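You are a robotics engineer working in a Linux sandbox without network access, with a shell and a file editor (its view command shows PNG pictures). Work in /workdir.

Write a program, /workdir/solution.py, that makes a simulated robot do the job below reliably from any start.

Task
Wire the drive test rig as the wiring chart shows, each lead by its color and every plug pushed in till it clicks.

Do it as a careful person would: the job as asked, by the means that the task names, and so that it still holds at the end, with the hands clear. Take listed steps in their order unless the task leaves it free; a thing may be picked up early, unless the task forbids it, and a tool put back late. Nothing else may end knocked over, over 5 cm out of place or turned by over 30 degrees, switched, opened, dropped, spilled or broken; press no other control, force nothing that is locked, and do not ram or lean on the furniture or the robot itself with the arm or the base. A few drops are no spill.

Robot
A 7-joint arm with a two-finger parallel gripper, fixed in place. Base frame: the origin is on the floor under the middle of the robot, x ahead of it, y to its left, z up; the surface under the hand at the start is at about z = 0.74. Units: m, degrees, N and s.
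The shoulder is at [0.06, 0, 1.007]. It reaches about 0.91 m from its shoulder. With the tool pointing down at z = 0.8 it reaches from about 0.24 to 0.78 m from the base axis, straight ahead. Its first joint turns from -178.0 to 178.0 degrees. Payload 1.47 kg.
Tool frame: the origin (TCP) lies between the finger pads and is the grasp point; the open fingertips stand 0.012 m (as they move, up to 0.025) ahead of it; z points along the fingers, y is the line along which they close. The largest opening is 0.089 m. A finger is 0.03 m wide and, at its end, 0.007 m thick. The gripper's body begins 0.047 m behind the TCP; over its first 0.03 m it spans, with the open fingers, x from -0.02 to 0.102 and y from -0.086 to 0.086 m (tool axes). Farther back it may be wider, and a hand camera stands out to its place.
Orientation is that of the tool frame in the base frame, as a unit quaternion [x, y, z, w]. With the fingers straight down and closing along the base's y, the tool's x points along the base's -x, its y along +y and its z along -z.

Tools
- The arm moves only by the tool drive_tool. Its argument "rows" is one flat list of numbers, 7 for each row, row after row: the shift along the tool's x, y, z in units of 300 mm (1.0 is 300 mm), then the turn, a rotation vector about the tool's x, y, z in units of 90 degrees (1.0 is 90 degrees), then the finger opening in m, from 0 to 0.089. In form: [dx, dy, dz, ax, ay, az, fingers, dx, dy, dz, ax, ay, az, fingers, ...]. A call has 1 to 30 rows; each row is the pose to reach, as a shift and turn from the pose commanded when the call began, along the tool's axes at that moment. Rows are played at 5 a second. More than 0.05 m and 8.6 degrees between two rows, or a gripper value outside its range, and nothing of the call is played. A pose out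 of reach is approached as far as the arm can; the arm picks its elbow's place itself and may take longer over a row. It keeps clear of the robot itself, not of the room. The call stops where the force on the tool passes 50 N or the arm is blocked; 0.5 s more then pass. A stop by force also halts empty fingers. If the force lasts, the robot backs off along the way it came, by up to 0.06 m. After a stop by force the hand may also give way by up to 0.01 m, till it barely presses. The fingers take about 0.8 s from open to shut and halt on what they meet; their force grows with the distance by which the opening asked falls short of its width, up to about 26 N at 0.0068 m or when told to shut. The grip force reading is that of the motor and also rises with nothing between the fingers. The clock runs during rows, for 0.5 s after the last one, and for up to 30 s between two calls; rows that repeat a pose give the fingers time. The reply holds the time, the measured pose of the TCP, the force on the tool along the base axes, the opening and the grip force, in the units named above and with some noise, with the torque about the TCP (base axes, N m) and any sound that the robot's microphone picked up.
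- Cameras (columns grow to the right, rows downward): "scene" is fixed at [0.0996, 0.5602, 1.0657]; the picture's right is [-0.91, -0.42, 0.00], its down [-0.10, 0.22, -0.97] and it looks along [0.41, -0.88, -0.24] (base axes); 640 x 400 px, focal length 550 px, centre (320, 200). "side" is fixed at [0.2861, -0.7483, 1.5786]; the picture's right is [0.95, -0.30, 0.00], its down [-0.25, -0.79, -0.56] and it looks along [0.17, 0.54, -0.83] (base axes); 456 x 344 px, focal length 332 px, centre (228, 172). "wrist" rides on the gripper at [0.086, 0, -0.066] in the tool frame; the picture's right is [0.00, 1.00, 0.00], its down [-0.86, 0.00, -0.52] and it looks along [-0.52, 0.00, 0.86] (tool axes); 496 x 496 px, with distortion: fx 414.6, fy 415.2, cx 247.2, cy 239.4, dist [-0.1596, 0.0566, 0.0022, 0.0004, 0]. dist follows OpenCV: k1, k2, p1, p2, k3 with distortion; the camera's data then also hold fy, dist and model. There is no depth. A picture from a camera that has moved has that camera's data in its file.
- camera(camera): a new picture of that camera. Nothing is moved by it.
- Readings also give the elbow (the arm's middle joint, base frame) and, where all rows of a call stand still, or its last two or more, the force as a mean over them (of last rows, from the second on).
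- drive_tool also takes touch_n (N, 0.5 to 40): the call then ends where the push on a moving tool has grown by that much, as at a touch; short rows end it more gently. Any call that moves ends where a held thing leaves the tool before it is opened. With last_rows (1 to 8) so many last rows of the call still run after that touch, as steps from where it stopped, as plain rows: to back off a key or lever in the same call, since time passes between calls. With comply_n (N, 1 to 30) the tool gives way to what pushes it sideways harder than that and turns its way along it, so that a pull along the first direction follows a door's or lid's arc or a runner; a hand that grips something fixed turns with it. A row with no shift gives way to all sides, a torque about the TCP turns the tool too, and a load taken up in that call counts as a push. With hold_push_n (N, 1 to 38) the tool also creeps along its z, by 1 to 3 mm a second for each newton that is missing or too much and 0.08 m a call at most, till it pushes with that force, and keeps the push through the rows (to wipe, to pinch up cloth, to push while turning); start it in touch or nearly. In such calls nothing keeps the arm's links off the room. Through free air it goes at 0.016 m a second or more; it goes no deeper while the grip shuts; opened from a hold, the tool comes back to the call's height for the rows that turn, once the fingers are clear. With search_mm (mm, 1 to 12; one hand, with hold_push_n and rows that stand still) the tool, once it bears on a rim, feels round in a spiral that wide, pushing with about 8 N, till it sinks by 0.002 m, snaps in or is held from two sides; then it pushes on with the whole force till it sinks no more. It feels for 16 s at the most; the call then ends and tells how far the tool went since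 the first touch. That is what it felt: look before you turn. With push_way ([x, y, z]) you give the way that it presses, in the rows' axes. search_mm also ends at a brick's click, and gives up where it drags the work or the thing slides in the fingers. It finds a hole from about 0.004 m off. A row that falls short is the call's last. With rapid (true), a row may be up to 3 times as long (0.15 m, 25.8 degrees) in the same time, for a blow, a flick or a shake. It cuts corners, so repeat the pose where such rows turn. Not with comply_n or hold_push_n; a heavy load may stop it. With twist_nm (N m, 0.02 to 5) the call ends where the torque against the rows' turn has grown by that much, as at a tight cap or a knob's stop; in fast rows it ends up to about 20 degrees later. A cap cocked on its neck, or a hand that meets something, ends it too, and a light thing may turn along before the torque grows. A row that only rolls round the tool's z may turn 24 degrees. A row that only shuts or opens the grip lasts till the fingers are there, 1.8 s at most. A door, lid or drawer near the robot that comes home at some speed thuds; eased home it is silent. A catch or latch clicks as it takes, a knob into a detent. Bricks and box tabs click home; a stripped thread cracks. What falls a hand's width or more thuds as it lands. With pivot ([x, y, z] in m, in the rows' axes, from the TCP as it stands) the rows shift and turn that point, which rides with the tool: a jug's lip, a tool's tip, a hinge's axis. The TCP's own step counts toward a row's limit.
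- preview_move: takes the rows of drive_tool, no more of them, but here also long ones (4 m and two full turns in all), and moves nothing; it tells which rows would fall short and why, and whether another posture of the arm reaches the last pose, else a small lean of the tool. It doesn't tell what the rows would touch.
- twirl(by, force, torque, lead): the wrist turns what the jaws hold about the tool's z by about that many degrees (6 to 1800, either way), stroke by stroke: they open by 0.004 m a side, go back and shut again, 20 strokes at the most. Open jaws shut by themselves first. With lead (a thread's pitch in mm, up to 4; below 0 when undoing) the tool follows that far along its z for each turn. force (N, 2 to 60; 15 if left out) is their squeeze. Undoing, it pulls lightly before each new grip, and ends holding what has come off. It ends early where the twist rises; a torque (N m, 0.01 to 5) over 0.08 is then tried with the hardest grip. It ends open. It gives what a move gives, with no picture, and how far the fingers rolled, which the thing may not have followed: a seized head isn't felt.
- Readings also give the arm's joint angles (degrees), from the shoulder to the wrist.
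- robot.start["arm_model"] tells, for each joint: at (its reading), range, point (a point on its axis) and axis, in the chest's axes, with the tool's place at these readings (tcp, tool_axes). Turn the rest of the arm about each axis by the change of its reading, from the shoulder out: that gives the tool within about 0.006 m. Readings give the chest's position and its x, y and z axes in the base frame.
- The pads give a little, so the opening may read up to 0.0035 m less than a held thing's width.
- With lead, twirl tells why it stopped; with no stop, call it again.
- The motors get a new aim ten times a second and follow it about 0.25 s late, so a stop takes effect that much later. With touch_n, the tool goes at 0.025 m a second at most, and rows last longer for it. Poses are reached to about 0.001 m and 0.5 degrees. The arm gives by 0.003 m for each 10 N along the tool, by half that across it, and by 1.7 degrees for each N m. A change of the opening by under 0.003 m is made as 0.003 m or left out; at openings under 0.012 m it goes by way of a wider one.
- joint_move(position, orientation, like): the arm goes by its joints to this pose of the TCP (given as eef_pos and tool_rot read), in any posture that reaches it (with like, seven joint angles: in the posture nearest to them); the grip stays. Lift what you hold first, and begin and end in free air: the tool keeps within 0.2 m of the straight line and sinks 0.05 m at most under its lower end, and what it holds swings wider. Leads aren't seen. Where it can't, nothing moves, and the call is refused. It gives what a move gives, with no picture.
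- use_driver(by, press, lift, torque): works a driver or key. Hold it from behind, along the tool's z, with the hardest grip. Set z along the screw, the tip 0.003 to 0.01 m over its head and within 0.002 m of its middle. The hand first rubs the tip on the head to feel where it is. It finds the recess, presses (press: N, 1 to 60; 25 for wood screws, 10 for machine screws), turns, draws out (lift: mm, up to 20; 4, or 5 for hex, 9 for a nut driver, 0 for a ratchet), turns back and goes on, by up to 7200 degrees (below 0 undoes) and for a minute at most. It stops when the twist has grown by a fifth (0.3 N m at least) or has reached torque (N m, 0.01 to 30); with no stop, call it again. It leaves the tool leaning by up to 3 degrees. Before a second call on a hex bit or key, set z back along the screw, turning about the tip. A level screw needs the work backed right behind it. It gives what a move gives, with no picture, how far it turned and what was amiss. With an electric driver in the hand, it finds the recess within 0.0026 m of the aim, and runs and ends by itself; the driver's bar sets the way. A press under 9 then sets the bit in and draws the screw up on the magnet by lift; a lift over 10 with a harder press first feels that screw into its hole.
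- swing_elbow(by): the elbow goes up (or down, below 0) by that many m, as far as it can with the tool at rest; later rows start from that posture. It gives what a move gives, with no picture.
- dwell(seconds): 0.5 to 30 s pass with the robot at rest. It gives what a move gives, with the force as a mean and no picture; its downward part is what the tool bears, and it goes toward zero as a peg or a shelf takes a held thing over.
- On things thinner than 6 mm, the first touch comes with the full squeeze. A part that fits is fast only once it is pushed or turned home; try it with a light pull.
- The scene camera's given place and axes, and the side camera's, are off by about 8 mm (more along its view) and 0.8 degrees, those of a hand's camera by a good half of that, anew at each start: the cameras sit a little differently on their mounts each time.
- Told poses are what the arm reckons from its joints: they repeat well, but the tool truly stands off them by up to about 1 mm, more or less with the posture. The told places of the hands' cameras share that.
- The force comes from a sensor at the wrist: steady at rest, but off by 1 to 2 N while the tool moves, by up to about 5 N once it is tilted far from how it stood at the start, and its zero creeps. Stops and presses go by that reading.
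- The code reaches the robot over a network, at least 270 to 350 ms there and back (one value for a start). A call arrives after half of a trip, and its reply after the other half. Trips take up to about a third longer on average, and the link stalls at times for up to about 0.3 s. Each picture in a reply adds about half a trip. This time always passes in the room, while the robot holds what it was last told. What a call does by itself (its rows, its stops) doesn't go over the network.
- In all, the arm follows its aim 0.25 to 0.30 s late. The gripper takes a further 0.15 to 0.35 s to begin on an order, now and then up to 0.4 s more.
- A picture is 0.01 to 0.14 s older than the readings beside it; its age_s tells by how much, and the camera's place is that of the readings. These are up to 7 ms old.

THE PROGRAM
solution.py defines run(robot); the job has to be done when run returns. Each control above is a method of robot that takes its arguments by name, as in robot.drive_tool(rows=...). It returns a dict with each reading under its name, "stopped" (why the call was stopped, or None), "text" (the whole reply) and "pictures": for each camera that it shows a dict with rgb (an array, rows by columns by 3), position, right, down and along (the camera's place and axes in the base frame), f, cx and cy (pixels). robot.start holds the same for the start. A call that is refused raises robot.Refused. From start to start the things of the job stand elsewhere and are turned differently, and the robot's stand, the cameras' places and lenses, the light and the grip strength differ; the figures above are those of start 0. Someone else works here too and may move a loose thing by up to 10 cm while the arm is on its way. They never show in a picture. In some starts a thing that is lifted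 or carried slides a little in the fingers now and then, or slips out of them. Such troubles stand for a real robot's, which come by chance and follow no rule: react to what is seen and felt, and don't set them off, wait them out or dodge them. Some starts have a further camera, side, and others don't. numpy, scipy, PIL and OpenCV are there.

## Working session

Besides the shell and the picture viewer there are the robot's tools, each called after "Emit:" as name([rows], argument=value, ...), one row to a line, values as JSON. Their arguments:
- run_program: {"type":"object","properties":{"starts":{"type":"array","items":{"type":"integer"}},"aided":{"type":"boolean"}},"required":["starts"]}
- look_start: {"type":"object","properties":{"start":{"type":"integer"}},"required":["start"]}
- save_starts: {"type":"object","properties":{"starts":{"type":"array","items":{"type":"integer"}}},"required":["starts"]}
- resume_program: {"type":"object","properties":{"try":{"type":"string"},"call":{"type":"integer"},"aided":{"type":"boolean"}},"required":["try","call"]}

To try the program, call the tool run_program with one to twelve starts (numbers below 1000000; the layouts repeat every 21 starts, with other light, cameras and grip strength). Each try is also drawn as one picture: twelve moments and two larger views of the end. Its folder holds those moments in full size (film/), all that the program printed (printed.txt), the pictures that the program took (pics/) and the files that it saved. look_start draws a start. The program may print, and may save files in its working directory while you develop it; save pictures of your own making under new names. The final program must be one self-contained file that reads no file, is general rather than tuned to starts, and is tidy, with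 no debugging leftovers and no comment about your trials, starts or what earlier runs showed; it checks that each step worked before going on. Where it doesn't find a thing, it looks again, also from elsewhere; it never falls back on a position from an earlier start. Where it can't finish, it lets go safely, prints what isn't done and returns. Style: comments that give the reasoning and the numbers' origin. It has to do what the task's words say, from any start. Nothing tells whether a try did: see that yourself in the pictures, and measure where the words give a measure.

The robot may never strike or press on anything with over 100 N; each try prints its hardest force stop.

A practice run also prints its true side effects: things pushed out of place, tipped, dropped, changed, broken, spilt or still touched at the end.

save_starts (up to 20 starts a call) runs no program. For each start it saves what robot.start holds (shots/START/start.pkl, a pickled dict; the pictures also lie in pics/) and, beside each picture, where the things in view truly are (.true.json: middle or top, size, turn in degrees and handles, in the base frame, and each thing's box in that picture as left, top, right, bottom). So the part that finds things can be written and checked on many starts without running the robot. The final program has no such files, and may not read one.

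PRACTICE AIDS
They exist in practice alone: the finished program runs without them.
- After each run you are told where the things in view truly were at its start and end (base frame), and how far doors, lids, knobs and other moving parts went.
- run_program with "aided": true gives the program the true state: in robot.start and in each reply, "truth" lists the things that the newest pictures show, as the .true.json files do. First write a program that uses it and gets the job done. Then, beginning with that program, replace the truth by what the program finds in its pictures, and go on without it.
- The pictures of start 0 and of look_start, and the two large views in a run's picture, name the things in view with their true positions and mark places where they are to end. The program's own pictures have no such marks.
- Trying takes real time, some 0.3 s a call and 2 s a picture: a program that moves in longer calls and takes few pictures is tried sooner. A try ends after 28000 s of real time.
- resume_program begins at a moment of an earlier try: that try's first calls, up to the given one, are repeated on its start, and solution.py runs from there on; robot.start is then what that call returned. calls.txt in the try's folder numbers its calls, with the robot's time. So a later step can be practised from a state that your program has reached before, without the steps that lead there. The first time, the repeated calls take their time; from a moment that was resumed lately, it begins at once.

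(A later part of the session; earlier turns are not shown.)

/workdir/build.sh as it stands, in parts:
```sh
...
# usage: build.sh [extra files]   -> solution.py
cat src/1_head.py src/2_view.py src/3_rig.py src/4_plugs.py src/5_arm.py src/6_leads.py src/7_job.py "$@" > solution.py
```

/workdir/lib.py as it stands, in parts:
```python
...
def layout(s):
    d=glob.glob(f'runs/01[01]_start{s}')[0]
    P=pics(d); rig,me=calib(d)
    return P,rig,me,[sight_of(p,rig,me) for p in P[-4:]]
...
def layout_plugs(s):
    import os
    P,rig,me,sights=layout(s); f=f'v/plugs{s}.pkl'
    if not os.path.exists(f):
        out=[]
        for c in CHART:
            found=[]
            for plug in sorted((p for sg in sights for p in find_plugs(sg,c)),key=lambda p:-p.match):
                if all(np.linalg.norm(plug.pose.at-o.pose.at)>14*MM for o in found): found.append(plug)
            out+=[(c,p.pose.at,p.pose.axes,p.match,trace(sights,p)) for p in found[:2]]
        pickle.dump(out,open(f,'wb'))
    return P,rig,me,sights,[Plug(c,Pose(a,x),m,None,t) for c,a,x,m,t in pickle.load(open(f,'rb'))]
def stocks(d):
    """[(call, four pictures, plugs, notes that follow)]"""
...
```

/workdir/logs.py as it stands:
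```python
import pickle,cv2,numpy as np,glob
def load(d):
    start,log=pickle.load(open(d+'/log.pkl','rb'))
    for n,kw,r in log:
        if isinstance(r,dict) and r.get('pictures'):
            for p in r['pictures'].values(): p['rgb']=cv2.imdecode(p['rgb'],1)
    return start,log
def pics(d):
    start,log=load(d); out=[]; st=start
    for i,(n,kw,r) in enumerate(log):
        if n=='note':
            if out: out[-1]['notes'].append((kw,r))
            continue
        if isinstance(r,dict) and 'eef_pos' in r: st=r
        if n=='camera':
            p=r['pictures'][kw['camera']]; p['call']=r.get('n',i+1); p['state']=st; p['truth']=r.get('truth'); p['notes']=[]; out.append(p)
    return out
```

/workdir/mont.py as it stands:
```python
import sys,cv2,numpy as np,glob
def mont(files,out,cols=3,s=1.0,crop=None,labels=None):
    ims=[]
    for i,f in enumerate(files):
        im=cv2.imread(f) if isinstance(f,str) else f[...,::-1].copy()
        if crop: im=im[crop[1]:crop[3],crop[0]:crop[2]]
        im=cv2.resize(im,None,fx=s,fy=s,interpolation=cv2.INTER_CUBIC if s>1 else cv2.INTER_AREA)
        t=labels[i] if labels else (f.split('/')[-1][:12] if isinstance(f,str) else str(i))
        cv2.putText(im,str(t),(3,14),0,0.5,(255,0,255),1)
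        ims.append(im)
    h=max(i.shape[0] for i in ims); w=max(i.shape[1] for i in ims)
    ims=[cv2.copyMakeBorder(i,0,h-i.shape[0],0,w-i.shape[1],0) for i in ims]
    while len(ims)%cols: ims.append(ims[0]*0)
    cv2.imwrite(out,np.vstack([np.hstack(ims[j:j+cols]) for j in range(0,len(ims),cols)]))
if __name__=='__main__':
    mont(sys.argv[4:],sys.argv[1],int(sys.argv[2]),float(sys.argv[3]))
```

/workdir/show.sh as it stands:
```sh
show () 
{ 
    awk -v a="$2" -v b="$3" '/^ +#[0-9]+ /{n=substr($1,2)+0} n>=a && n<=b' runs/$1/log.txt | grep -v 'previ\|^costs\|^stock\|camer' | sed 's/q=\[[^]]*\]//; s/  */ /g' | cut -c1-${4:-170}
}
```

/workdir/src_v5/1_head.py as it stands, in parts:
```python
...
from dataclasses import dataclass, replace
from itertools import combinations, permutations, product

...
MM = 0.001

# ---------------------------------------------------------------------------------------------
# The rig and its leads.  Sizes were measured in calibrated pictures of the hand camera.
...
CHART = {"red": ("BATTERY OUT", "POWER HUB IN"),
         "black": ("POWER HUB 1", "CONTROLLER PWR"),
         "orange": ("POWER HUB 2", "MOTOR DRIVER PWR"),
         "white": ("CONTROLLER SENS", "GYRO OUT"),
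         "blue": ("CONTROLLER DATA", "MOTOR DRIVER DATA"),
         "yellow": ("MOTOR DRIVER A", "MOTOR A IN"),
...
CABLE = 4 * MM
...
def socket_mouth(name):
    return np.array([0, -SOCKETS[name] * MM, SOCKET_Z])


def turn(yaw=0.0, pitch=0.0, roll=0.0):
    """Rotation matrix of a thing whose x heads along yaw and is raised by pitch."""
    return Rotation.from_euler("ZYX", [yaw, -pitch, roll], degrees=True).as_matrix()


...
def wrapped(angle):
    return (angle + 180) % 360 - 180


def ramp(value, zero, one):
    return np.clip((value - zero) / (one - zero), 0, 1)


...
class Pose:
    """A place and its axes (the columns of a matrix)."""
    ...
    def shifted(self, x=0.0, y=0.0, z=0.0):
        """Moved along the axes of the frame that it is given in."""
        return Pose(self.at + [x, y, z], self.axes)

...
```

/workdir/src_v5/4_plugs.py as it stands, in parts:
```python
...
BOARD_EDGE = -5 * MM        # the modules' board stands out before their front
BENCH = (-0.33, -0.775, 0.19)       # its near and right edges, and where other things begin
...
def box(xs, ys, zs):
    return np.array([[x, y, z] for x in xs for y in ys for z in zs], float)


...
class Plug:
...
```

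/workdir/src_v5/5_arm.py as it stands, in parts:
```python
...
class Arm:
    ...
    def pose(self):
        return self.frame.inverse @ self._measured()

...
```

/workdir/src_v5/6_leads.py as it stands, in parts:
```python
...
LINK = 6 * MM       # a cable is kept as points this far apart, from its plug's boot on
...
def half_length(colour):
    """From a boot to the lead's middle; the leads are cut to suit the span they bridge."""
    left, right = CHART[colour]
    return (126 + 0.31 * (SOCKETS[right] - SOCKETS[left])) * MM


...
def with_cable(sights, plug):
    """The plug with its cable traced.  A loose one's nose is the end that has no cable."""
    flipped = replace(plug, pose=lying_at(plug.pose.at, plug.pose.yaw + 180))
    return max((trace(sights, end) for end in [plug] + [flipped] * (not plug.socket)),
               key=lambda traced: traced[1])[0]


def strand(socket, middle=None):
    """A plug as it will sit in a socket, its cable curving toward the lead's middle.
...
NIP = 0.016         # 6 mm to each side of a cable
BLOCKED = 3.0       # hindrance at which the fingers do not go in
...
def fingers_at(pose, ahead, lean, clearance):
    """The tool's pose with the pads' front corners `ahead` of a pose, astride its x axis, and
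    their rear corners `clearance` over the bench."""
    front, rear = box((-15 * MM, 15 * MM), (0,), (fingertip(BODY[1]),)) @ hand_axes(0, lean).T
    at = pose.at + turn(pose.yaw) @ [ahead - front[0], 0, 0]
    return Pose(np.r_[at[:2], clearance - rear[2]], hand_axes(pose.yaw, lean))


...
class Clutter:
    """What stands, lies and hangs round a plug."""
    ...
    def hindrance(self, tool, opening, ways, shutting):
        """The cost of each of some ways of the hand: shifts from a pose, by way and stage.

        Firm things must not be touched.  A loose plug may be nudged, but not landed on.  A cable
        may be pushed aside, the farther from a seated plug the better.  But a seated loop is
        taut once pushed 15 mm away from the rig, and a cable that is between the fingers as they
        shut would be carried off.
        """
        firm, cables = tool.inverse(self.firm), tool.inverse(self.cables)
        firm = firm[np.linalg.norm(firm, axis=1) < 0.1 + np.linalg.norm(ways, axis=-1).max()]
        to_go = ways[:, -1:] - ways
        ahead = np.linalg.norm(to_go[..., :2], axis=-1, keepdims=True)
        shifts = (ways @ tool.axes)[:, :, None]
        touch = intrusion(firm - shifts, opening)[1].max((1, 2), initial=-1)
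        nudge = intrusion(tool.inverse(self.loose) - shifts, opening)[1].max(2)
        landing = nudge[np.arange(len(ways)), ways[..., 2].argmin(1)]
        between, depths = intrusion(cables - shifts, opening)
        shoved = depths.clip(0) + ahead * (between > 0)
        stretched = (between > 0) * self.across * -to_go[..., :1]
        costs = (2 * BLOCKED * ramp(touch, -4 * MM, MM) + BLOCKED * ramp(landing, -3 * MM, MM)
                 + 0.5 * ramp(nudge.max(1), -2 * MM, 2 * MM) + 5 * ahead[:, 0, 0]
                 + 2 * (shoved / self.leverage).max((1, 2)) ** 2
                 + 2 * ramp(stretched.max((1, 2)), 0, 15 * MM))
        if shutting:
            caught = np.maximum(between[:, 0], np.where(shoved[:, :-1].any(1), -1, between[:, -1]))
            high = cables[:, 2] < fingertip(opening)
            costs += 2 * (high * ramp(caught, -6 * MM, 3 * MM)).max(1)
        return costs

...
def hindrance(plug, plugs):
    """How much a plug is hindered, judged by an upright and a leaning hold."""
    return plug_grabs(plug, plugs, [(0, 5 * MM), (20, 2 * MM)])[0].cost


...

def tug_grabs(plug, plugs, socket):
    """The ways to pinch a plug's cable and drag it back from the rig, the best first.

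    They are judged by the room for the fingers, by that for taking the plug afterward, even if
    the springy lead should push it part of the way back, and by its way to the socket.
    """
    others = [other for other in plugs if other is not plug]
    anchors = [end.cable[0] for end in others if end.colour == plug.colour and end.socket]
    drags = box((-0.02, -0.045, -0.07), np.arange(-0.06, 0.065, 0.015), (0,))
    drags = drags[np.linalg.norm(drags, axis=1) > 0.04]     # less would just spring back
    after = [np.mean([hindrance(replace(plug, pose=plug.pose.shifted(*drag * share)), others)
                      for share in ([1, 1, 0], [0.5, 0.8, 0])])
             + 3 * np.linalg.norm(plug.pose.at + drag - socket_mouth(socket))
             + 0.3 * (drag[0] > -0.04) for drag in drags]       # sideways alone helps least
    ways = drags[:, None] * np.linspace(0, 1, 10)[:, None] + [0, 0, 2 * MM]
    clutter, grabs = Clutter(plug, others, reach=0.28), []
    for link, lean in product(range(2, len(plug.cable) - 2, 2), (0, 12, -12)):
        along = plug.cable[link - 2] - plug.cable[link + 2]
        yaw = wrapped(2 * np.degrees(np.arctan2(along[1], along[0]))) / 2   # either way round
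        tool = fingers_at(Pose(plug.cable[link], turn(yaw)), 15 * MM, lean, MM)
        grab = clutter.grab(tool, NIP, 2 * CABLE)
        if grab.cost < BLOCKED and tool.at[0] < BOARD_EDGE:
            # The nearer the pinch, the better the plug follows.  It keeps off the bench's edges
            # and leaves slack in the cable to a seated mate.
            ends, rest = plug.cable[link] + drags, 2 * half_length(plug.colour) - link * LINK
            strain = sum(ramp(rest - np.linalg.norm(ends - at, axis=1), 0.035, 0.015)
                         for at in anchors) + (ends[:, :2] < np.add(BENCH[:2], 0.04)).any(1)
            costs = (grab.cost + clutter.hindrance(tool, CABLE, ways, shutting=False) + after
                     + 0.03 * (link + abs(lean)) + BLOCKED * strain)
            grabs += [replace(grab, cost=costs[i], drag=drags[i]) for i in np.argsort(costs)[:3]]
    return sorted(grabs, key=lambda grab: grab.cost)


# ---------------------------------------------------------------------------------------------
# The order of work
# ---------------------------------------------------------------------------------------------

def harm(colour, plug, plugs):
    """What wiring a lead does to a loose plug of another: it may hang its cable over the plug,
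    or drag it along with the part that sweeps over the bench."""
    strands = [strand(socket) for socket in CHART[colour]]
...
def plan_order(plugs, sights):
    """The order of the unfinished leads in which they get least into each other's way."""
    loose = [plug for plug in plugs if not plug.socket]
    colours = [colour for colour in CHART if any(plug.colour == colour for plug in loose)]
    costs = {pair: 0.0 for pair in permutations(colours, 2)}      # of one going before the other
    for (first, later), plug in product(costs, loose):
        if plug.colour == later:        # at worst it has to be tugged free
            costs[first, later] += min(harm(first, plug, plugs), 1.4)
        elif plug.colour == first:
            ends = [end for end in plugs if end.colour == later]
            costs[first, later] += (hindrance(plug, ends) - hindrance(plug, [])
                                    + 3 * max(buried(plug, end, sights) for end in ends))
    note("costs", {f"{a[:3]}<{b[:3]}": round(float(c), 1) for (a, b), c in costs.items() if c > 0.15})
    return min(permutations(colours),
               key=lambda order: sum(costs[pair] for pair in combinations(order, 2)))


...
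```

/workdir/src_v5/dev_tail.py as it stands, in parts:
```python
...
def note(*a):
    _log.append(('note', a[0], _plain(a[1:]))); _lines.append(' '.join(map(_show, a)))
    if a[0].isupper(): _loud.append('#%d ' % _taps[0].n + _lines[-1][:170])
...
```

View /workdir/v/a.png

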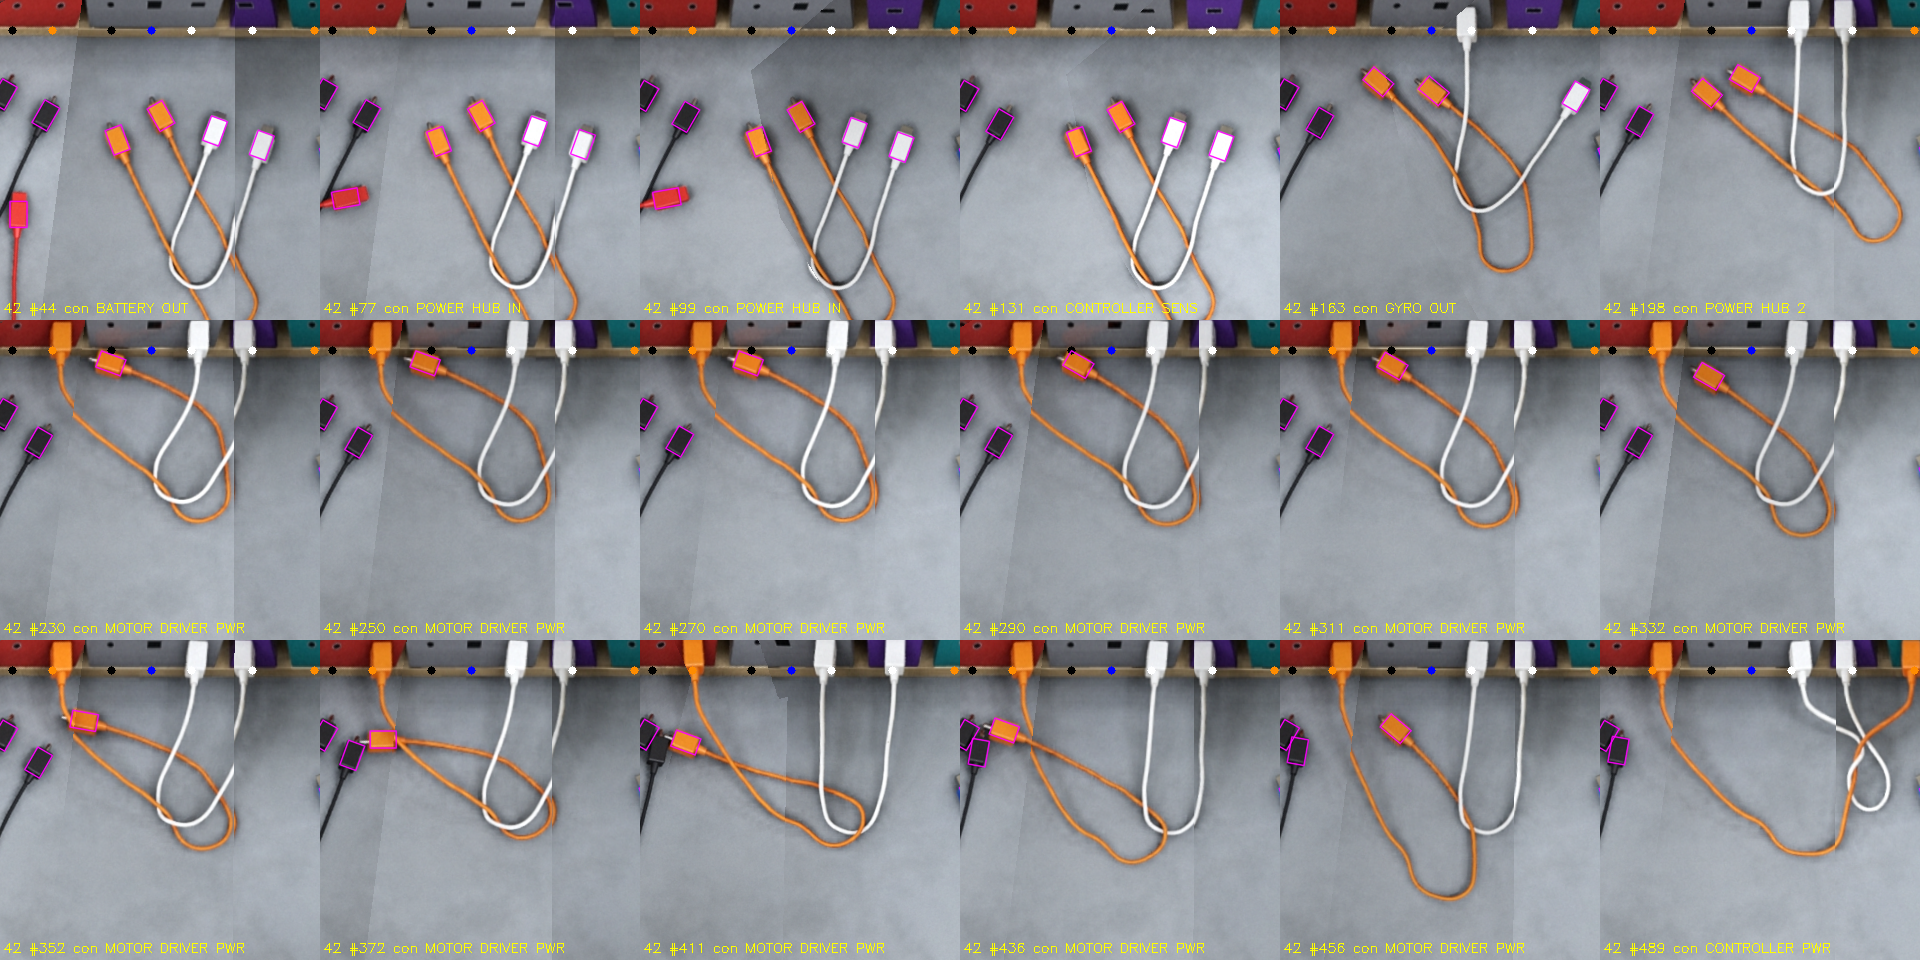

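```bash
cd /workdir && cat t_tug2.py && python - <<'E'
p='src/6_leads.py'
s=open(p).read()
a=s.index('def tug_grabs'); b=s.index('# ------',a)
new='''def tug_grabs(plug, plugs, socket):
    """The ways to pinch a plug's cable and drag it back from the rig, the best first.

    They are judged by the room for the fingers, by that for taking the plug afterward, even if
    the springy lead should push it part of the way back, and by its way to the socket.
    """
    others = [other for other in plugs if other is not plug]
    anchors = [end.cable[0] for end in others if end.colour == plug.colour and end.socket]
    drags = box((-0.02, -0.045, -0.07), np.arange(-0.075, 0.08, 0.015), (0,))
    drags = drags[np.linalg.norm(drags, axis=1) > 0.04]     # less would just spring back
    ways = drags[:, None] * np.linspace(0, 1, 10)[:, None] + [0, 0, 2 * MM]

    @cache
    def outlook(x_cm, y_cm):
        shift = np.array([x_cm, y_cm, 0]) * 0.01
        room = np.mean([hindrance(replace(plug, pose=plug.pose.shifted(*shift * share)), others)
                        for share in ([1, 1, 0], [0.5, 0.8, 0])])
        return (min(room, BLOCKED) + 2 * ramp(np.linalg.norm(shift), 0.04, 0)
                + 5 * np.linalg.norm(plug.pose.at + shift - socket_mouth(socket))
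                + 0.3 * (x_cm > -4))        # sideways alone helps least

    clutter, grabs = Clutter(plug, others, reach=0.28), []
    for link, lean in product(range(2, len(plug.cable) - 2, 2), (0, 12, -12)):
        pinch, along = plug.cable[link], plug.cable[link - 2] - plug.cable[link + 2]
        yaw = wrapped(2 * np.degrees(np.arctan2(along[1], along[0]))) / 2   # either way round
        tool = fingers_at(Pose(pinch, turn(yaw)), 15 * MM, lean, MM)
        grab = clutter.grab(tool, NIP, 2 * CABLE)
        if grab.cost >= BLOCKED or tool.at[0] > BOARD_EDGE:
            continue
        # A plug goes along with a pinch within 4 cm.  From 8 cm on it is only drawn after its
        # cable, by as much as that is pulled along its own line.
        drawn = (-drags @ along / np.linalg.norm(along)).clip(0) / LINK
        trailing = plug.cable[np.minimum(drawn.astype(int), link)] - plug.cable[0]
        shifts = trailing + ramp(link * LINK, 0.08, 0.04) * (drags - trailing)
        after = [outlook(*np.rint(shift[:2] / 0.01)) for shift in shifts]
        # The pinch keeps off the bench's edges and leaves slack in the cable to a seated mate.
        ends, rest = pinch + drags, 2 * half_length(plug.colour) - link * LINK
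        strain = sum(ramp(rest - np.linalg.norm(ends - at, axis=1), 0.035, 0.015)
                     for at in anchors) + (ends[:, :2] < np.add(BENCH[:2], 0.04)).any(1)
        costs = (grab.cost + clutter.hindrance(tool, CABLE, ways, shutting=False) + after
                 + 0.03 * (link + abs(lean)) + BLOCKED * strain)
        note("option", link, lean, grab.cost, [(drags[i][:2] / MM, shifts[i][:2] / MM, costs[i], after[i], strain[i]) for i in np.argsort(costs)[:1]]) if lean == 0 and globals().get("VERBOSE") else None
        grabs += [replace(grab, cost=costs[i], drag=drags[i]) for i in np.argsort(costs)[:3]]
    return sorted(grabs, key=lambda grab: grab.cost)


'''
open(p,'w').write(s[:a]+new+s[b:])
p='src/1_head.py'
s=open(p).read()
s=s.replace("from itertools","from functools import cache\nfrom itertools")
open(p,'w').write(s)
E
```

```text
from lib import *
import sys,time
ims=[]
for a in sys.argv[1:]:
    run,s,c=a.split(':'); d=f'runs/{run}_start{s}'
    x=min(stocks(d),key=lambda x:abs(x['call']-int(c))); rig,me=x['cal']
    S=[sight_of(p,rig,me) for p in x['pics']]
    sock,p0=[v for k,v in x['notes'] if k=='connect'][0]
    t=time.time(); plugs=[with_cable(S,p) for p in x['plugs']]; t1=time.time()-t
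    fl=[(p.colour,round(p.pose.yaw),round(q.pose.yaw)) for p,q in zip(x['plugs'],plugs) if p.pose is not q.pose]
    p=min(plugs,key=lambda q:np.linalg.norm(q.pose.at-p0.pose.at))
    t=time.time(); G=tug_grabs(p,plugs,sock); g=plug_grabs(p,plugs)[0]
    print(a,fl,'take %.2f'%g.cost,g.hold,(g.slide/MM).round(),'out %.0f'%(way_out(p,[o for o in plugs if o is not p])/MM),'tug',[(round(float(g.cost),2),(g.drag[:2]/MM).round().tolist()) for g in G[:2]],'t %.1f %.1f'%(t1,time.time()-t))
    im=mosaic(x['pics'],rig,me,0.01)
    for q in plugs: poly(im,q.cable,(0,255,255))
    if G:
        g=G[0]
        for sh,col in ((g.slide,(0,255,0)),(0*g.slide,(255,0,255)),(g.drag,(255,255,0))):
            poly(im,g.tool.shifted(*sh)(box((-.015,.015),(-.0145,.0145),(0.025,))[[0,1,3,2,0]]),col)
    l=int(np.clip(130-p.pose.at[1]/MM-160,0,im.shape[1]-320)); im=im[20:360,l:l+320].copy()
    cv2.putText(im,a,(3,332),0,0.45,(255,255,0),1); ims.append(im)
ims+=[0*ims[0]]*(-len(ims)%6)
cv2.imwrite('v/a.png',np.vstack([np.hstack(ims[i:i+6]) for i in range(0,len(ims),6)])[...,::-1])
```

```bash
cd /workdir && python t_tug2.py 022:42:230 022:42:290 022:42:332 022:42:372 021:21:210 021:21:290 022:61:348 022:61:373 022:50:511 022:58:152 022:44:281 022:48:303 022:48:405 022:42:729 022:54:144 022:50:283 021:27:273 021:34:450 | cut -c1-150
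```

```text
022:42:230 [] take 6.00 (0, 0.002) [0. 0. 0.] out 0 tug [(5.64, [-70.0, 45.0]), (5.74, [-45.0, 60.0])] t 3.3 0.7
022:42:290 [] take 6.00 (0, 0.002) [0. 0. 0.] out 0 tug [(5.37, [-45.0, 0.0]), (5.46, [-20.0, 75.0])] t 3.3 1.0
022:42:332 [] take 6.00 (0, 0.002) [0. 0. 0.] out 0 tug [(2.78, [-45.0, 0.0]), (3.23, [-45.0, 15.0])] t 2.9 1.6
022:42:372 [] take 2.25 (10, 0.002) [0. 0. 0.] out 36 tug [(5.03, [-20.0, 60.0]), (5.16, [-20.0, 75.0])] t 2.2 1.6
021:21:210 [] take 6.00 (0, 0.002) [0. 0. 0.] out 0 tug [(5.61, [-45.0, 30.0]), (5.66, [-45.0, 45.0])] t 2.2 0.7
021:21:290 [] take 6.00 (0, 0.002) [0. 0. 0.] out 0 tug [(3.1, [-70.0, 30.0]), (3.76, [-70.0, 45.0])] t 2.1 1.6
022:61:348 [] take 3.60 (10, 0.002) [0. 0. 0.] out 31 tug [(2.97, [-70.0, -15.0]), (3.16, [-45.0, 60.0])] t 1.8 2.0
022:61:373 [] take 1.21 (0, 0.005) [-10.  28.   0.] out 13 tug [(1.63, [-45.0, -60.0]), (1.65, [-45.0, -45.0])] t 1.7 1.0
022:50:511 [] take 12.62 (0, 0.002) [  4. -24.  12.] out 0 tug [(3.48, [-45.0, -75.0]), (3.53, [-70.0, -45.0])] t 2.2 2.1
022:58:152 [] take 0.51 (10, 0.005) [15. -3.  0.] out 0 tug [(2.21, [-20.0, 45.0]), (2.22, [-20.0, 60.0])] t 3.5 1.1
022:44:281 [] take 1.32 (0, 0.002) [ -6. -10.  12.] out 0 tug [(1.25, [-45.0, -60.0]), (1.3, [-20.0, -45.0])] t 1.9 1.3
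022:48:303 [] take 3.55 (0, 0.002) [ 8. -9. 12.] out 5 tug [(0.97, [-45.0, -15.0]), (0.99, [-45.0, -30.0])] t 2.0 1.4
022:48:405 [] take 1.46 (0, 0.002) [-23. -19.   0.] out 16 tug [(1.57, [-45.0, -45.0]), (1.63, [-45.0, -45.0])] t 2.7 1.7
022:42:729 [] take 0.63 (0, 0.002) [-30.  -5.   0.] out 0 tug [(1.55, [-45.0, 60.0]), (1.61, [-45.0, 60.0])] t 1.9 0.8
022:54:144 [] take 5.62 (30, 0.002) [0. 0. 0.] out 0 tug [(1.42, [-45.0, 15.0]), (1.48, [-45.0, 15.0])] t 2.4 2.1
022:50:283 [] take 5.18 (20, 0.002) [-23. -19.   0.] out 35 tug [(1.02, [-45.0, -45.0]), (1.08, [-45.0, -30.0])] t 2.0 1.3
021:27:273 [] take 0.00 (0, 0.002) [0. 0. 0.] out 0 tug [(0.9, [-45.0, -15.0]), (0.9, [-45.0, -30.0])] t 2.9 2.1
021:34:450 [] take 3.76 (30, 0.002) [-11. -10.   0.] out 32 tug [(0.94, [-45.0, -15.0]), (0.96, [-45.0, -30.0])] t 2.5 1.9
```

View /workdir/v/a.png

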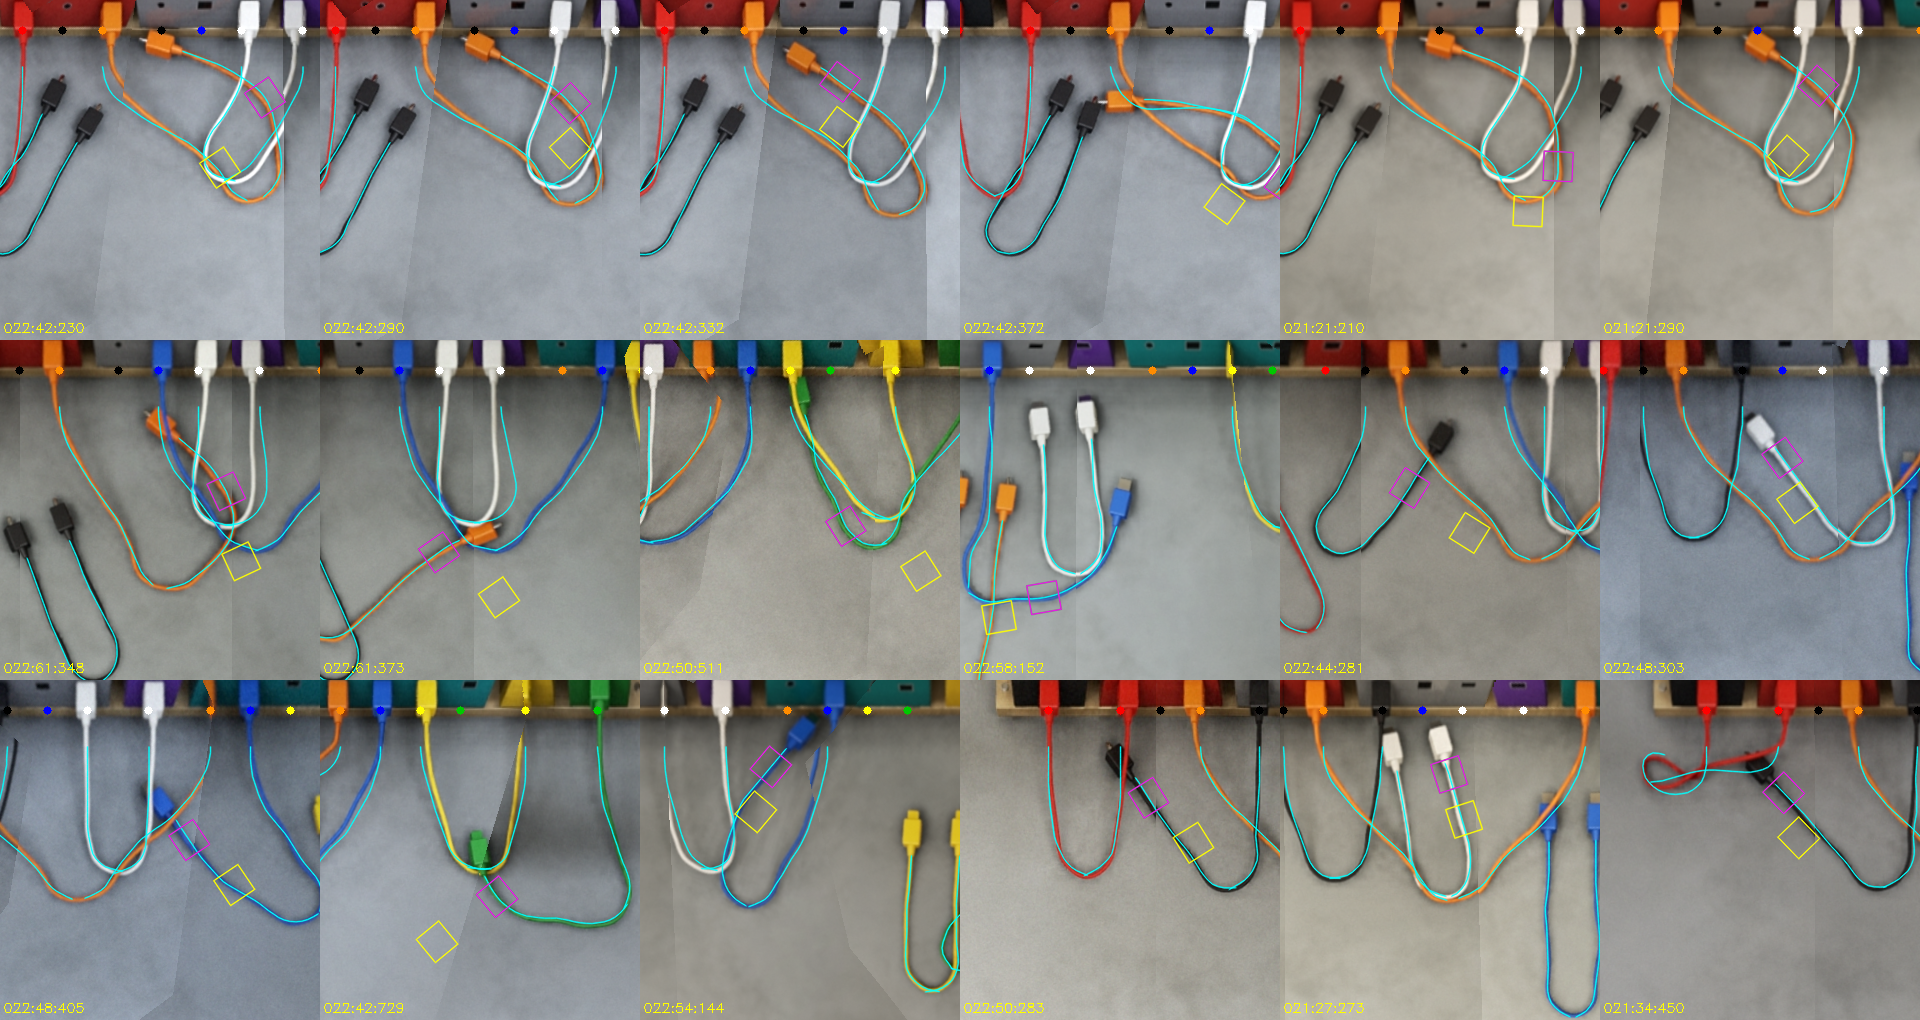

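```bash
cd /workdir && cat > t_opt.py <<'E'
import lib
from lib import *
import sys
for a in sys.argv[1:]:
    run,s,c=a.split(':'); d=f'runs/{run}_start{s}'
    x=min(stocks(d),key=lambda x:abs(x['call']-int(c)))
    sock,p0=[v for k,v in x['notes'] if k=='connect'][0]; plugs=x['plugs']
    p=min(plugs,key=lambda q:np.linalg.norm(q.pose.at-p0.pose.at))
    lib.VERBOSE=True
    lib.note=lambda k,link,lean,c,o:print(' arc',link*6,(p.cable[link][:2]/MM).round(),'grab %.1f'%c,*['drag %s shift %s cost %.1f after %.1f strain %.1f'%(d.round(),s.round(),c,a,st) for d,s,c,a,st in o])
    print(a); tug_grabs(p,plugs,sock)
E
python t_opt.py 022:42:230 021:21:290 022:61:348
```

```text
022:42:230
 arc 84 [ -58. -307.] grab 2.3 drag [-45.   0.] shift [-10. -28.] cost 17.6 after 4.6 strain 0.0
 arc 96 [ -67. -314.] grab 0.1 drag [-70.  45.] shift [-10. -28.] cost 5.6 after 4.6 strain 0.0
 arc 108 [ -78. -320.] grab 1.4 drag [-45.  45.] shift [ -8. -23.] cost 7.3 after 5.1 strain 0.0
 arc 120 [ -89. -323.] grab 1.0 drag [-45.   0.] shift [-15. -39.] cost 9.1 after 4.1 strain 0.0
 arc 132 [-101. -326.] grab 1.2 drag [-45.   0.] shift [-15. -39.] cost 9.2 after 4.1 strain 0.0
 arc 144 [-113. -328.] grab 1.3 drag [-45.   0.] shift [-15. -39.] cost 9.2 after 4.1 strain 0.0
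 arc 156 [-124. -330.] grab 1.1 drag [-45.  15.] shift [-15. -39.] cost 6.3 after 4.1 strain 0.0
 arc 168 [-136. -331.] grab 0.2 drag [-45.  30.] shift [-18. -45.] cost 6.2 after 4.2 strain 0.0
 arc 180 [-148. -328.] grab 0.0 drag [-20.  60.] shift [-15. -39.] cost 6.7 after 4.1 strain 0.0
 arc 192 [-158. -321.] grab 0.0 drag [-20.  60.] shift [-18. -45.] cost 7.4 after 4.2 strain 0.0
021:21:290
 arc 48 [ -55. -312.] grab 1.3 drag [-70.  30.] shift [-59.  20.] cost 4.8 after 2.1 strain 0.0
 arc 60 [ -64. -321.] grab 0.6 drag [-70.  45.] shift [-40.  15.] cost 5.3 after 4.0 strain 0.0
 arc 72 [ -73. -328.] grab 1.4 drag [-20. -45.] shift [-24. -36.] cost 9.3 after 3.9 strain 0.0
 arc 84 [ -82. -336.] grab 1.0 drag [-20. -45.] shift [-22. -29.] cost 9.8 after 4.2 strain 0.0
 arc 96 [ -93. -341.] grab 1.6 drag [-45. -15.] shift [-26. -33.] cost 10.1 after 4.0 strain 0.0
 arc 108 [-104. -345.] grab 0.7 drag [-70.   0.] shift [-42. -50.] cost 5.3 after 3.6 strain 0.0
 arc 120 [-116. -345.] grab 0.9 drag [-70.   0.] shift [-42. -50.] cost 5.5 after 3.6 strain 0.0
 arc 132 [-128. -342.] grab 0.0 drag [-70.  15.] shift [-42. -50.] cost 4.7 after 3.6 strain 0.0
 arc 144 [-140. -340.] grab 0.0 drag [-70.  45.] shift [-47. -54.] cost 4.8 after 3.7 strain 0.0
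 arc 156 [-152. -337.] grab 0.0 drag [-70.  75.] shift [-57. -62.] cost 4.9 after 3.6 strain 0.0
 arc 168 [-163. -333.] grab 0.0 drag [-45.  60.] shift [-42. -50.] cost 5.2 after 3.6 strain 0.1
 arc 180 [-172. -325.] grab 0.0 drag [-20.  75.] shift [-42. -50.] cost 5.9 after 3.6 strain 0.0
 arc 192 [-179. -315.] grab 0.0 drag [-20.  75.] shift [-47. -54.] cost 6.3 after 3.7 strain 0.1
022:61:348
 arc 12 [ -76. -281.] grab 2.7 drag [-20.  45.] shift [-20.  45.] cost 8.1 after 1.8 strain 0.0
 arc 24 [ -83. -290.] grab 0.9 drag [-20. -45.] shift [-20. -45.] cost 6.2 after 2.1 strain 0.0
 arc 36 [ -91. -299.] grab 1.3 drag [-20. -45.] shift [-20. -45.] cost 6.0 after 2.1 strain 0.0
 arc 48 [-101. -307.] grab 0.9 drag [-20. -45.] shift [-22. -42.] cost 3.6 after 2.1 strain 0.0
 arc 60 [-111. -313.] grab 0.1 drag [-20. -45.] shift [-22. -36.] cost 3.2 after 2.1 strain 0.0
 arc 72 [-121. -319.] grab 0.0 drag [-20. -60.] shift [-26. -37.] cost 4.4 after 2.4 strain 0.0
 arc 84 [-132. -323.] grab 1.0 drag [-70.   0.] shift [-48. -44.] cost 6.2 after 2.0 strain 0.0
 arc 96 [-144. -326.] grab 1.6 drag [-70.   0.] shift [-48. -44.] cost 7.0 after 2.0 strain 0.0
 arc 108 [-156. -326.] grab 2.0 drag [-70.   0.] shift [-48. -44.] cost 7.4 after 2.0 strain 0.0
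 arc 120 [-168. -323.] grab 1.5 drag [-70.  15.] shift [-48. -44.] cost 7.0 after 2.0 strain 0.0
 arc 132 [-178. -317.] grab 0.8 drag [-45.  30.] shift [-38. -38.] cost 6.2 after 2.2 strain 0.0
 arc 144 [-187. -309.] grab 0.0 drag [-45.  60.] shift [-53. -47.] cost 3.1 after 2.0 strain 0.0
 arc 156 [-196. -301.] grab 0.0 drag [-45.  75.] shift [-64. -51.] cost 3.3 after 2.1 strain 0.0
 arc 168 [-203. -291.] grab 0.0 drag [-20.  45.] shift [-28. -31.] cost 4.2 after 2.8 strain 0.1
 arc 180 [-210. -282.] grab 0.0 drag [-20.  75.] shift [-53. -47.] cost 5.4 after 2.0 strain 0.3
 arc 192 [-215. -271.] grab 0.0 drag [-45.  60.] shift [-48. -44.] cost 6.4 after 2.0 strain 1.0
```

```bash
cd /workdir && python - <<'E'
p='src/6_leads.py'
s=open(p).read()
def rep(a,b):
    global s
    assert s.count(a)==1,a
    s=s.replace(a,b)
rep("+ 0.03 * (link + abs(lean)) + BLOCKED * strain)","+ 0.02 * link + 0.03 * abs(lean) + BLOCKED * strain)")
rep("+ 2 * ramp(stretched.max((1, 2)), 0, 15 * MM))","+ BLOCKED * ramp(stretched.max((1, 2)), 0, 15 * MM))")
open(p,'w').write(s)
E
cat > t_wrap.py <<'E'
from lib import *
import lib,sys
def wraps(colour,plug,plugs):
    ends=sorted((e for e in plugs if e.colour==plug.colour),key=lambda e:-e.pose.at[1])
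    goal=socket_mouth(CHART[plug.colour][ends.index(plug)])[1]
    n=0
    for sock in CHART[colour]:
        end=strand(sock); gaps=np.linalg.norm(plug.cable[:,None,:2]-end.cable[:,:2],axis=-1)
        i,j=np.unravel_index(gaps.argmin(),gaps.shape); y=end.cable[j,1]
        n+= gaps.min()<LINK and (plug.pose.at[1]-y)*(goal-y)<0
    return int(n)
for s in range(21):
    P,rig,me,sights=layout(s); import pickle
    plugs=[with_cable(sights,Plug(c,Pose(a,x),m)) for c,a,x,m,t in pickle.load(open(f'v/plugs{s}.pkl','rb'))]
    C={}; lib.note=lambda k,c:C.update(c)
    o=plan_order(plugs,sights)
    W={}
    for a,b in permutations(CHART,2):
        w=sum(wraps(a,p,plugs) for p in plugs if p.colour==b)
        if w: W[f'{a[:3]}<{b[:3]}']=w
    print(s,' '.join(c[:3] for c in o),{k:(w,C.get(k,0),C.get(k[4:]+'<'+k[:3],0),'*'*([c[:3] for c in o].index(k[:3])<[c[:3] for c in o].index(k[4:]))) for k,w in W.items()})
E
python t_wrap.py | tr -d "'" | cut -c1-250
```

```text
0 red whi ora bla blu yel gre {blu<ora: (1, 1.1, 0, ), blu<whi: (1, 0.3, 0, )}
1 whi blu ora bla red yel gre {ora<whi: (2, 1.4, 0, ), blu<whi: (2, 0, 0, )}
2 whi blu ora bla red yel gre {bla<ora: (1, 1.8, 0, ), ora<whi: (1, 0, 0, )}
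3 whi blu ora bla red yel gre {}
4 whi ora bla red yel blu gre {ora<whi: (1, 1.1, 0, ), blu<whi: (1, 0.6, 0, ), gre<yel: (1, 1.4, 0, )}
5 whi blu ora bla red yel gre {red<bla: (1, 2.5, 0, ), bla<ora: (1, 1.5, 0, )}
6 red ora whi blu bla yel gre {ora<whi: (2, 1.3, 2.8, *), whi<ora: (1, 2.8, 1.3, ), blu<ora: (1, 2.8, 1.6, ), blu<whi: (1, 2.1, 0.2, ), gre<yel: (1, 1.5, 0, )}
7 ora bla red whi blu yel gre {blu<ora: (1, 1.4, 1.4, )}
8 red whi ora bla blu yel gre {bla<red: (1, 2.8, 1.5, )}
9 ora bla red whi blu yel gre {blu<whi: (1, 0, 0, )}
10 ora bla red whi blu yel gre {blu<whi: (1, 0, 0, )}
11 red whi blu ora bla yel gre {bla<ora: (1, 2.4, 0.5, ), gre<yel: (1, 2.4, 0, )}
12 whi blu ora bla red yel gre {}
13 red whi blu ora bla yel gre {ora<blu: (1, 1.5, 1.4, )}
14 whi blu ora bla red yel gre {bla<ora: (1, 1.1, 0.3, )}
15 bla red whi ora blu yel gre {gre<yel: (1, 1.4, 0, )}
16 yel blu ora bla red whi gre {}
17 whi blu ora bla red yel gre {bla<ora: (1, 2.6, 0.3, ), gre<yel: (1, 1.8, 0, )}
18 bla red whi blu ora yel gre {gre<yel: (1, 1.5, 0, )}
19 red whi ora blu bla yel gre {ora<whi: (1, 0.7, 0.2, ), blu<ora: (1, 1.9, 1.7, ), blu<whi: (1, 4.0, 0.2, )}
20 red ora bla whi blu yel gre {ora<whi: (1, 2.0, 2.8, *), blu<ora: (1, 1.5, 1.3, )}
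```

```bash
cd /workdir && awk '/^ +#[0-9]+ /{n=substr($1,2)+0} n>=405 && n<=410' runs/022_start45/log.txt | sed 's/  */ /g' | cut -c1-200; . ./show.sh; echo; show 022_start54 166 196 190 ; echo; show 022_start61 350 360 150; echo; show 022_start42 80 87 150;  show 022_start54 306 314 150
```

```text
 #405 drive t=716.0 p=[0.4159, 0.0072, 0.7826] F=[0.0, 1.0, -0.6] gap=0.0258 q=[-3, 1, 4, 152, 0, 27, -174] 
 #406 drive t=717.6 p=[0.4157, 0.0077, 0.7672] F=[0.0, 0.9, -0.6] gap=0.0258 q=[-3, 4, 4, 153, -1, 24, -173] 
 #407 drive t=719.0 p=[0.4157, 0.0077, 0.7673] F=[0.12, 1.02, -0.24] gap=0.0171 q=[-3, 4, 4, 153, -1, 24, -174] 
 #408 drive t=721.3 p=[0.4157, 0.0082, 0.7677] F=[-0.1, 1.0, -0.5] gap=0.0171 q=[-70, 10, 68, 152, -23, 26, -158] stopped in row 1: the force on the tool changed by as much as was asked; the commanded
TROUBLE the way was blocked
 #409 drive t=726.5 p=[0.4159, 0.0079, 0.7787] F=[0.5, 1.0, -0.3] gap=0.0167 q=[-82, 10, 80, 152, -22, 28, -158] 
 #410 drive t=728.4 p=[0.4158, 0.0083, 0.768] F=[-0.4, 1.2, 0.5] gap=0.0167 q=[-73, 12, 70, 151, -27, 27, -154] stopped in row 4: the force on the tool changed by as much as was asked; the commanded p

 #166 drive t=288.9 p=[0.4985, -0.0044, 0.8254] F=[-0.3, 0.2, 0.4] gap=0.0261 
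take blue<[ -58.8 -413.3 6.7] y-42.3 p-5.3 r-0.7>0.94 0.3937148 [-0.0001 -0.0003 0.0002 -1.0213 5.2819 7.6758] [0, 0.002] 0.000 0.000 [0. 0. 0.]
 #168 drive t=291.3 p=[0.4976, -0.0047, 0.7828] F=[0.4, 0.2, 0.6] gap=0.0261 
 #169 drive t=292.9 p=[0.4973, -0.0054, 0.7682] F=[0.2, -0.2, 0.3] gap=0.0261 
 #170 drive t=294.5 p=[0.4972, -0.0054, 0.7681] F=[0.3, -0.11, 0.09] gap=0.0171 
 #171 drive t=304.7 p=[0.5035, 0.153, 0.8039] F=[0.1, 0.2, 0.1] gap=0.0171 
 #172 drive t=306.0 p=[0.5036, 0.1531, 0.8042] F=[0.22, 0.19, 0.07] gap=0.0171 
held blue<[ -47.8 -251.4 41.5] y0.0 p-9.3 r-0.2>0.00 0.3541715 [ 0.0031 -0.0006 -0.0012 0. 9.3821 -0. ] <[ -57. -250.7 64.1] y0.0 p-0.1 r-0.2> <[-6. 0. 21.5] y0.0 p0.0 r0.0>
SLID blue [ 0.0024 -0. -0.0012 0. 6.5821 -0. ]
 #174 drive t=308.4 p=[0.5192, 0.1527, 0.8045] F=[0.32, 0.0, -0.05] gap=0.0171 
push -17.800 [17.39 0.15 -0.32] [-0. -0. -0.] None
 #175 drive t=310.1 p=[0.5212, 0.1527, 0.8042] F=[0.09, 0.2, -0.3] gap=0.0171 
push -15.300 [15.39 0.15 -0.02] [ 0.23 -0.2 0.25] None
 #176 drive t=311.7 p=[0.5237, 0.1527, 0.8039] F=[-0.13, -0.3, -0.28] gap=0.0171 
push -12.800 [12.89 0.15 0.28] [0.45 0.3 0.23] None
 #177 drive t=313.3 p=[0.527, 0.1531, 0.8038] F=[0.3, -0.07, -0.21] gap=0.0171 
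push -10.300 [ 9.59 -0.25 0.38] [0.02 0.07 0.16] None
 #178 drive t=314.9 p=[0.5287, 0.1529, 0.804] F=[0.14, 0.1, -0.09] gap=0.0171 
push -7.800 [ 7.89 -0.05 0.18] [ 0.18 -0.1 0.04] None
 #179 drive t=316.5 p=[0.5305, 0.1526, 0.8033] F=[-1.44, 0.11, -2.32] gap=0.0168 
push -5.300 [6.09 0.25 0.88] [ 1.76 -0.11 2.27] None
 #180 drive t=318.1 p=[0.5318, 0.1529, 0.8032] F=[-5.4, -0.93, -1.22] gap=0.0168 
push -2.800 [ 4.79 -0.05 0.98] [5.72 0.93 1.17] None
 #181 drive t=319.8 p=[0.5328, 0.1526, 0.8034] F=[-8.81, -0.24, -0.11] gap=0.0168 
push -0.300 [3.79 0.25 0.78] [9.13 0.24 0.06] None
 #182 drive t=321.4 p=[0.5348, 0.1529, 0.8031] F=[-9.9, -0.89, 0.21] gap=0.0168 
push 2.200 [ 1.79 -0.05 1.08] [10.22 0.89 -0.26] None
 #183 drive t=323.1 p=[0.5349, 0.1529, 0.8031] F=[-14.7, -1.46, 3.1] gap=0.0168 
push 4.700 [ 1.69 -0.05 1.08] [15.02 1.46 -3.15] None
 #184 drive t=324.7 p=[0.5352, 0.1529, 0.8031] F=[-20.42, -1.98, 5.8] gap=0.0168 
push 7.200 [ 1.39 -0.05 1.08] [20.74 1.98 -5.85] None
 #185 drive t=326.4 p=[0.5358, 0.1529, 0.8027] F=[-23.57, -2.68, 5.31] gap=0.0168 
push 9.700 [ 0.79 -0.05 1.48] [23.89 2.68 -5.36] None
 #186 drive t=328.0 p=[0.5375, 0.1528, 0.8021] F=[-24.38, -2.47, 3.78] gap=0.0168 
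push 12.200 [-0.91 0.05 2.08] [24.7 2.47 -3.83] None
 #187 drive t=329.6 p=[0.5393, 0.1529, 0.8015] F=[-24.58, -1.27, 2.41] gap=0.0171 
push 14.700 [-2.71 -0.06 2.68] [24.9 1.27 -2.46] None
 #188 drive t=331.2 p=[0.5434, 0.1529, 0.8009] F=[-20.29, -0.93, -0.99] gap=0.0171 {'heard': 'snap'}
push 17.200 [-6.81 -0.06 3.28] [20.61 0.93 0.94] snap
 #189 drive t=333.0 p=[0.5431, 0.1528, 0.8007] F=[-6.2, 2.6, -7.7] gap=0.0171 
 #190 drive t=335.3 p=[0.5431, 0.153, 0.8009] F=[-0.96, 0.32, -0.27] gap=0.0261 
 #191 drive t=336.6 p=[0.543, 0.1527, 0.8057] F=[-0.3, 0.0, 0.0] gap=0.0261 stopped in row 2: the force on the tool changed by as much as was asked; the commanded pos 
HOOKED <[ -17.5 -251.1 65.6] y0.1 p-5.8 r0.1> [-0.3 -0. 0. ]
 #192 drive t=337.9 p=[0.543, 0.1527, 0.8059] F=[-0.5, -0.2, 0.0] gap=0.0261 stopped in row 2: the force on the tool changed by as much as was asked; the commanded pos 
 #193 drive t=339.7 p=[0.5409, 0.1515, 0.8245] F=[0.3, -0.2, -0.1] gap=0.0261 
 #195 drive t=343.4 p=[0.3554, 0.4033, 1.0467] F=[0.6, -0.1, 0.2] gap=0.0884 

 #350 drive t=653.6 p=[0.4231, 0.1936, 0.8595] F=[-0.5, -0.1, 0.1] gap=0.0165 
 #351 drive t=654.9 p=[0.4226, 0.1939, 0.8054] F=[-0.2, 0.8, -0.4] gap=0.0165 
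 #352 drive t=658.0 p=[0.4227, 0.1936, 0.7666] F=[-0.6, 0.1, 0.4] gap=0.0165 
 #353 drive t=659.6 p=[0.4228, 0.1931, 0.7665] F=[-0.29, 0.12, 0.37] gap=0.0027 
 #354 drive t=663.3 p=[0.3778, 0.2383, 0.7679] F=[0.0, 0.1, 0.4] gap=0.0027 
tugged 0.003
 #355 drive t=664.8 p=[0.378, 0.2382, 0.768] F=[-0.03, 0.07, 0.39] gap=0.0159 
 #356 drive t=673.2 p=[0.3749, 0.2384, 0.9465] F=[0.8, 0.7, -0.8] gap=0.0159 stopped in row 20: the force on the tool changed by as much as was asked;
HOOKED <[-235.5 -264.8 206.7] y-42.0 p0.1 r0.2> [ 0.8 0.7 -0.8]
 #357 drive t=680.1 p=[0.3983, 0.2382, 0.8244] F=[-0.6, 0.3, 0.3] gap=0.0157 
 #358 drive t=682.8 p=[0.3976, 0.2382, 0.7807] F=[-0.3, 0.2, 0.5] gap=0.0157 
 #359 drive t=691.6 p=[0.3949, 0.2389, 0.9798] F=[-0.4, 0.8, 0.1] gap=0.0157 

 #80 joint t=136.6 p=[0.4307, -0.0154, 0.9399] F=[0.2, -0.1, 0.9] gap=0.0889 
 #82 drive t=140.8 p=[0.3913, -0.015, 0.8247] F=[-0.1, -0.4, 0.5] gap=0.0257 
take red<[-168.7 -125.1 6.6] y-75.6 p-1.7 r0.0>0.85 0.53684425 [-0.0002 -0.0007 0.0001 -0.0347 1.6735 4.3854] [0, 0.002] 0.957 0.983 [ 3.73 -14.53 0. 
 #84 drive t=142.9 p=[0.3943, -0.0304, 0.8073] F=[-0.1, 0.0, 0.7] gap=0.0257 
 #85 drive t=146.3 p=[0.3942, -0.0307, 0.7674] F=[0.0, -0.3, 0.3] gap=0.0257 stopped in row 13: the force on the tool changed by as much as was asked;
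TROUBLE something lay in the fingers' way
 #86 drive t=147.3 p=[0.3943, -0.0306, 0.7675] F=[0.03, -0.24, 0.35] gap=0.0257 
 #87 drive t=156.7 p=[0.3917, -0.0299, 0.9797] F=[0.0, 0.0, 0.4] gap=0.0257 
 #306 drive t=541.7 p=[0.3735, -0.2216, 1.048] F=[0.3, -0.2, 0.6] gap=0.0887 
order [red, black, yellow, green]
connect CONTROLLER PWR black<[-157.2 -239.8 6.5] y-50.0 p-0.0 r0.0>0.80
swings {1: 39.508, -1: 0.023} -1 True
 #309 drive t=550.9 p=[0.3973, 0.1693, 0.8229] F=[-0.3, -0.3, 0.1] gap=0.0261 
take black<[-156.6 -239.4 6.6] y-46.6 p-2.2 r-0.0>0.85 0.6055984 [ 0. 0.0007 0.0001 -0.0793 2.1988 3.378 ] [0, 0.005] 0.386 0.300 [-20.6 21.8 0. ]
 #311 drive t=553.0 p=[0.3782, 0.1923, 0.8114] F=[0.5, -0.1, 0.2] gap=0.0261 
 #312 drive t=557.9 p=[0.3993, 0.1685, 0.7701] F=[0.2, 0.4, 0.2] gap=0.0261 
 #313 drive t=559.6 p=[0.3992, 0.1685, 0.7701] F=[0.1, 0.3, 0.28] gap=0.002 
TROUBLE the fingers shut to 2.0 mm, not on the plug's sides
 #314 drive t=561.0 p=[0.3992, 0.1685, 0.7702] F=[0.07, 0.19, 0.27] gap=0.0261 
```

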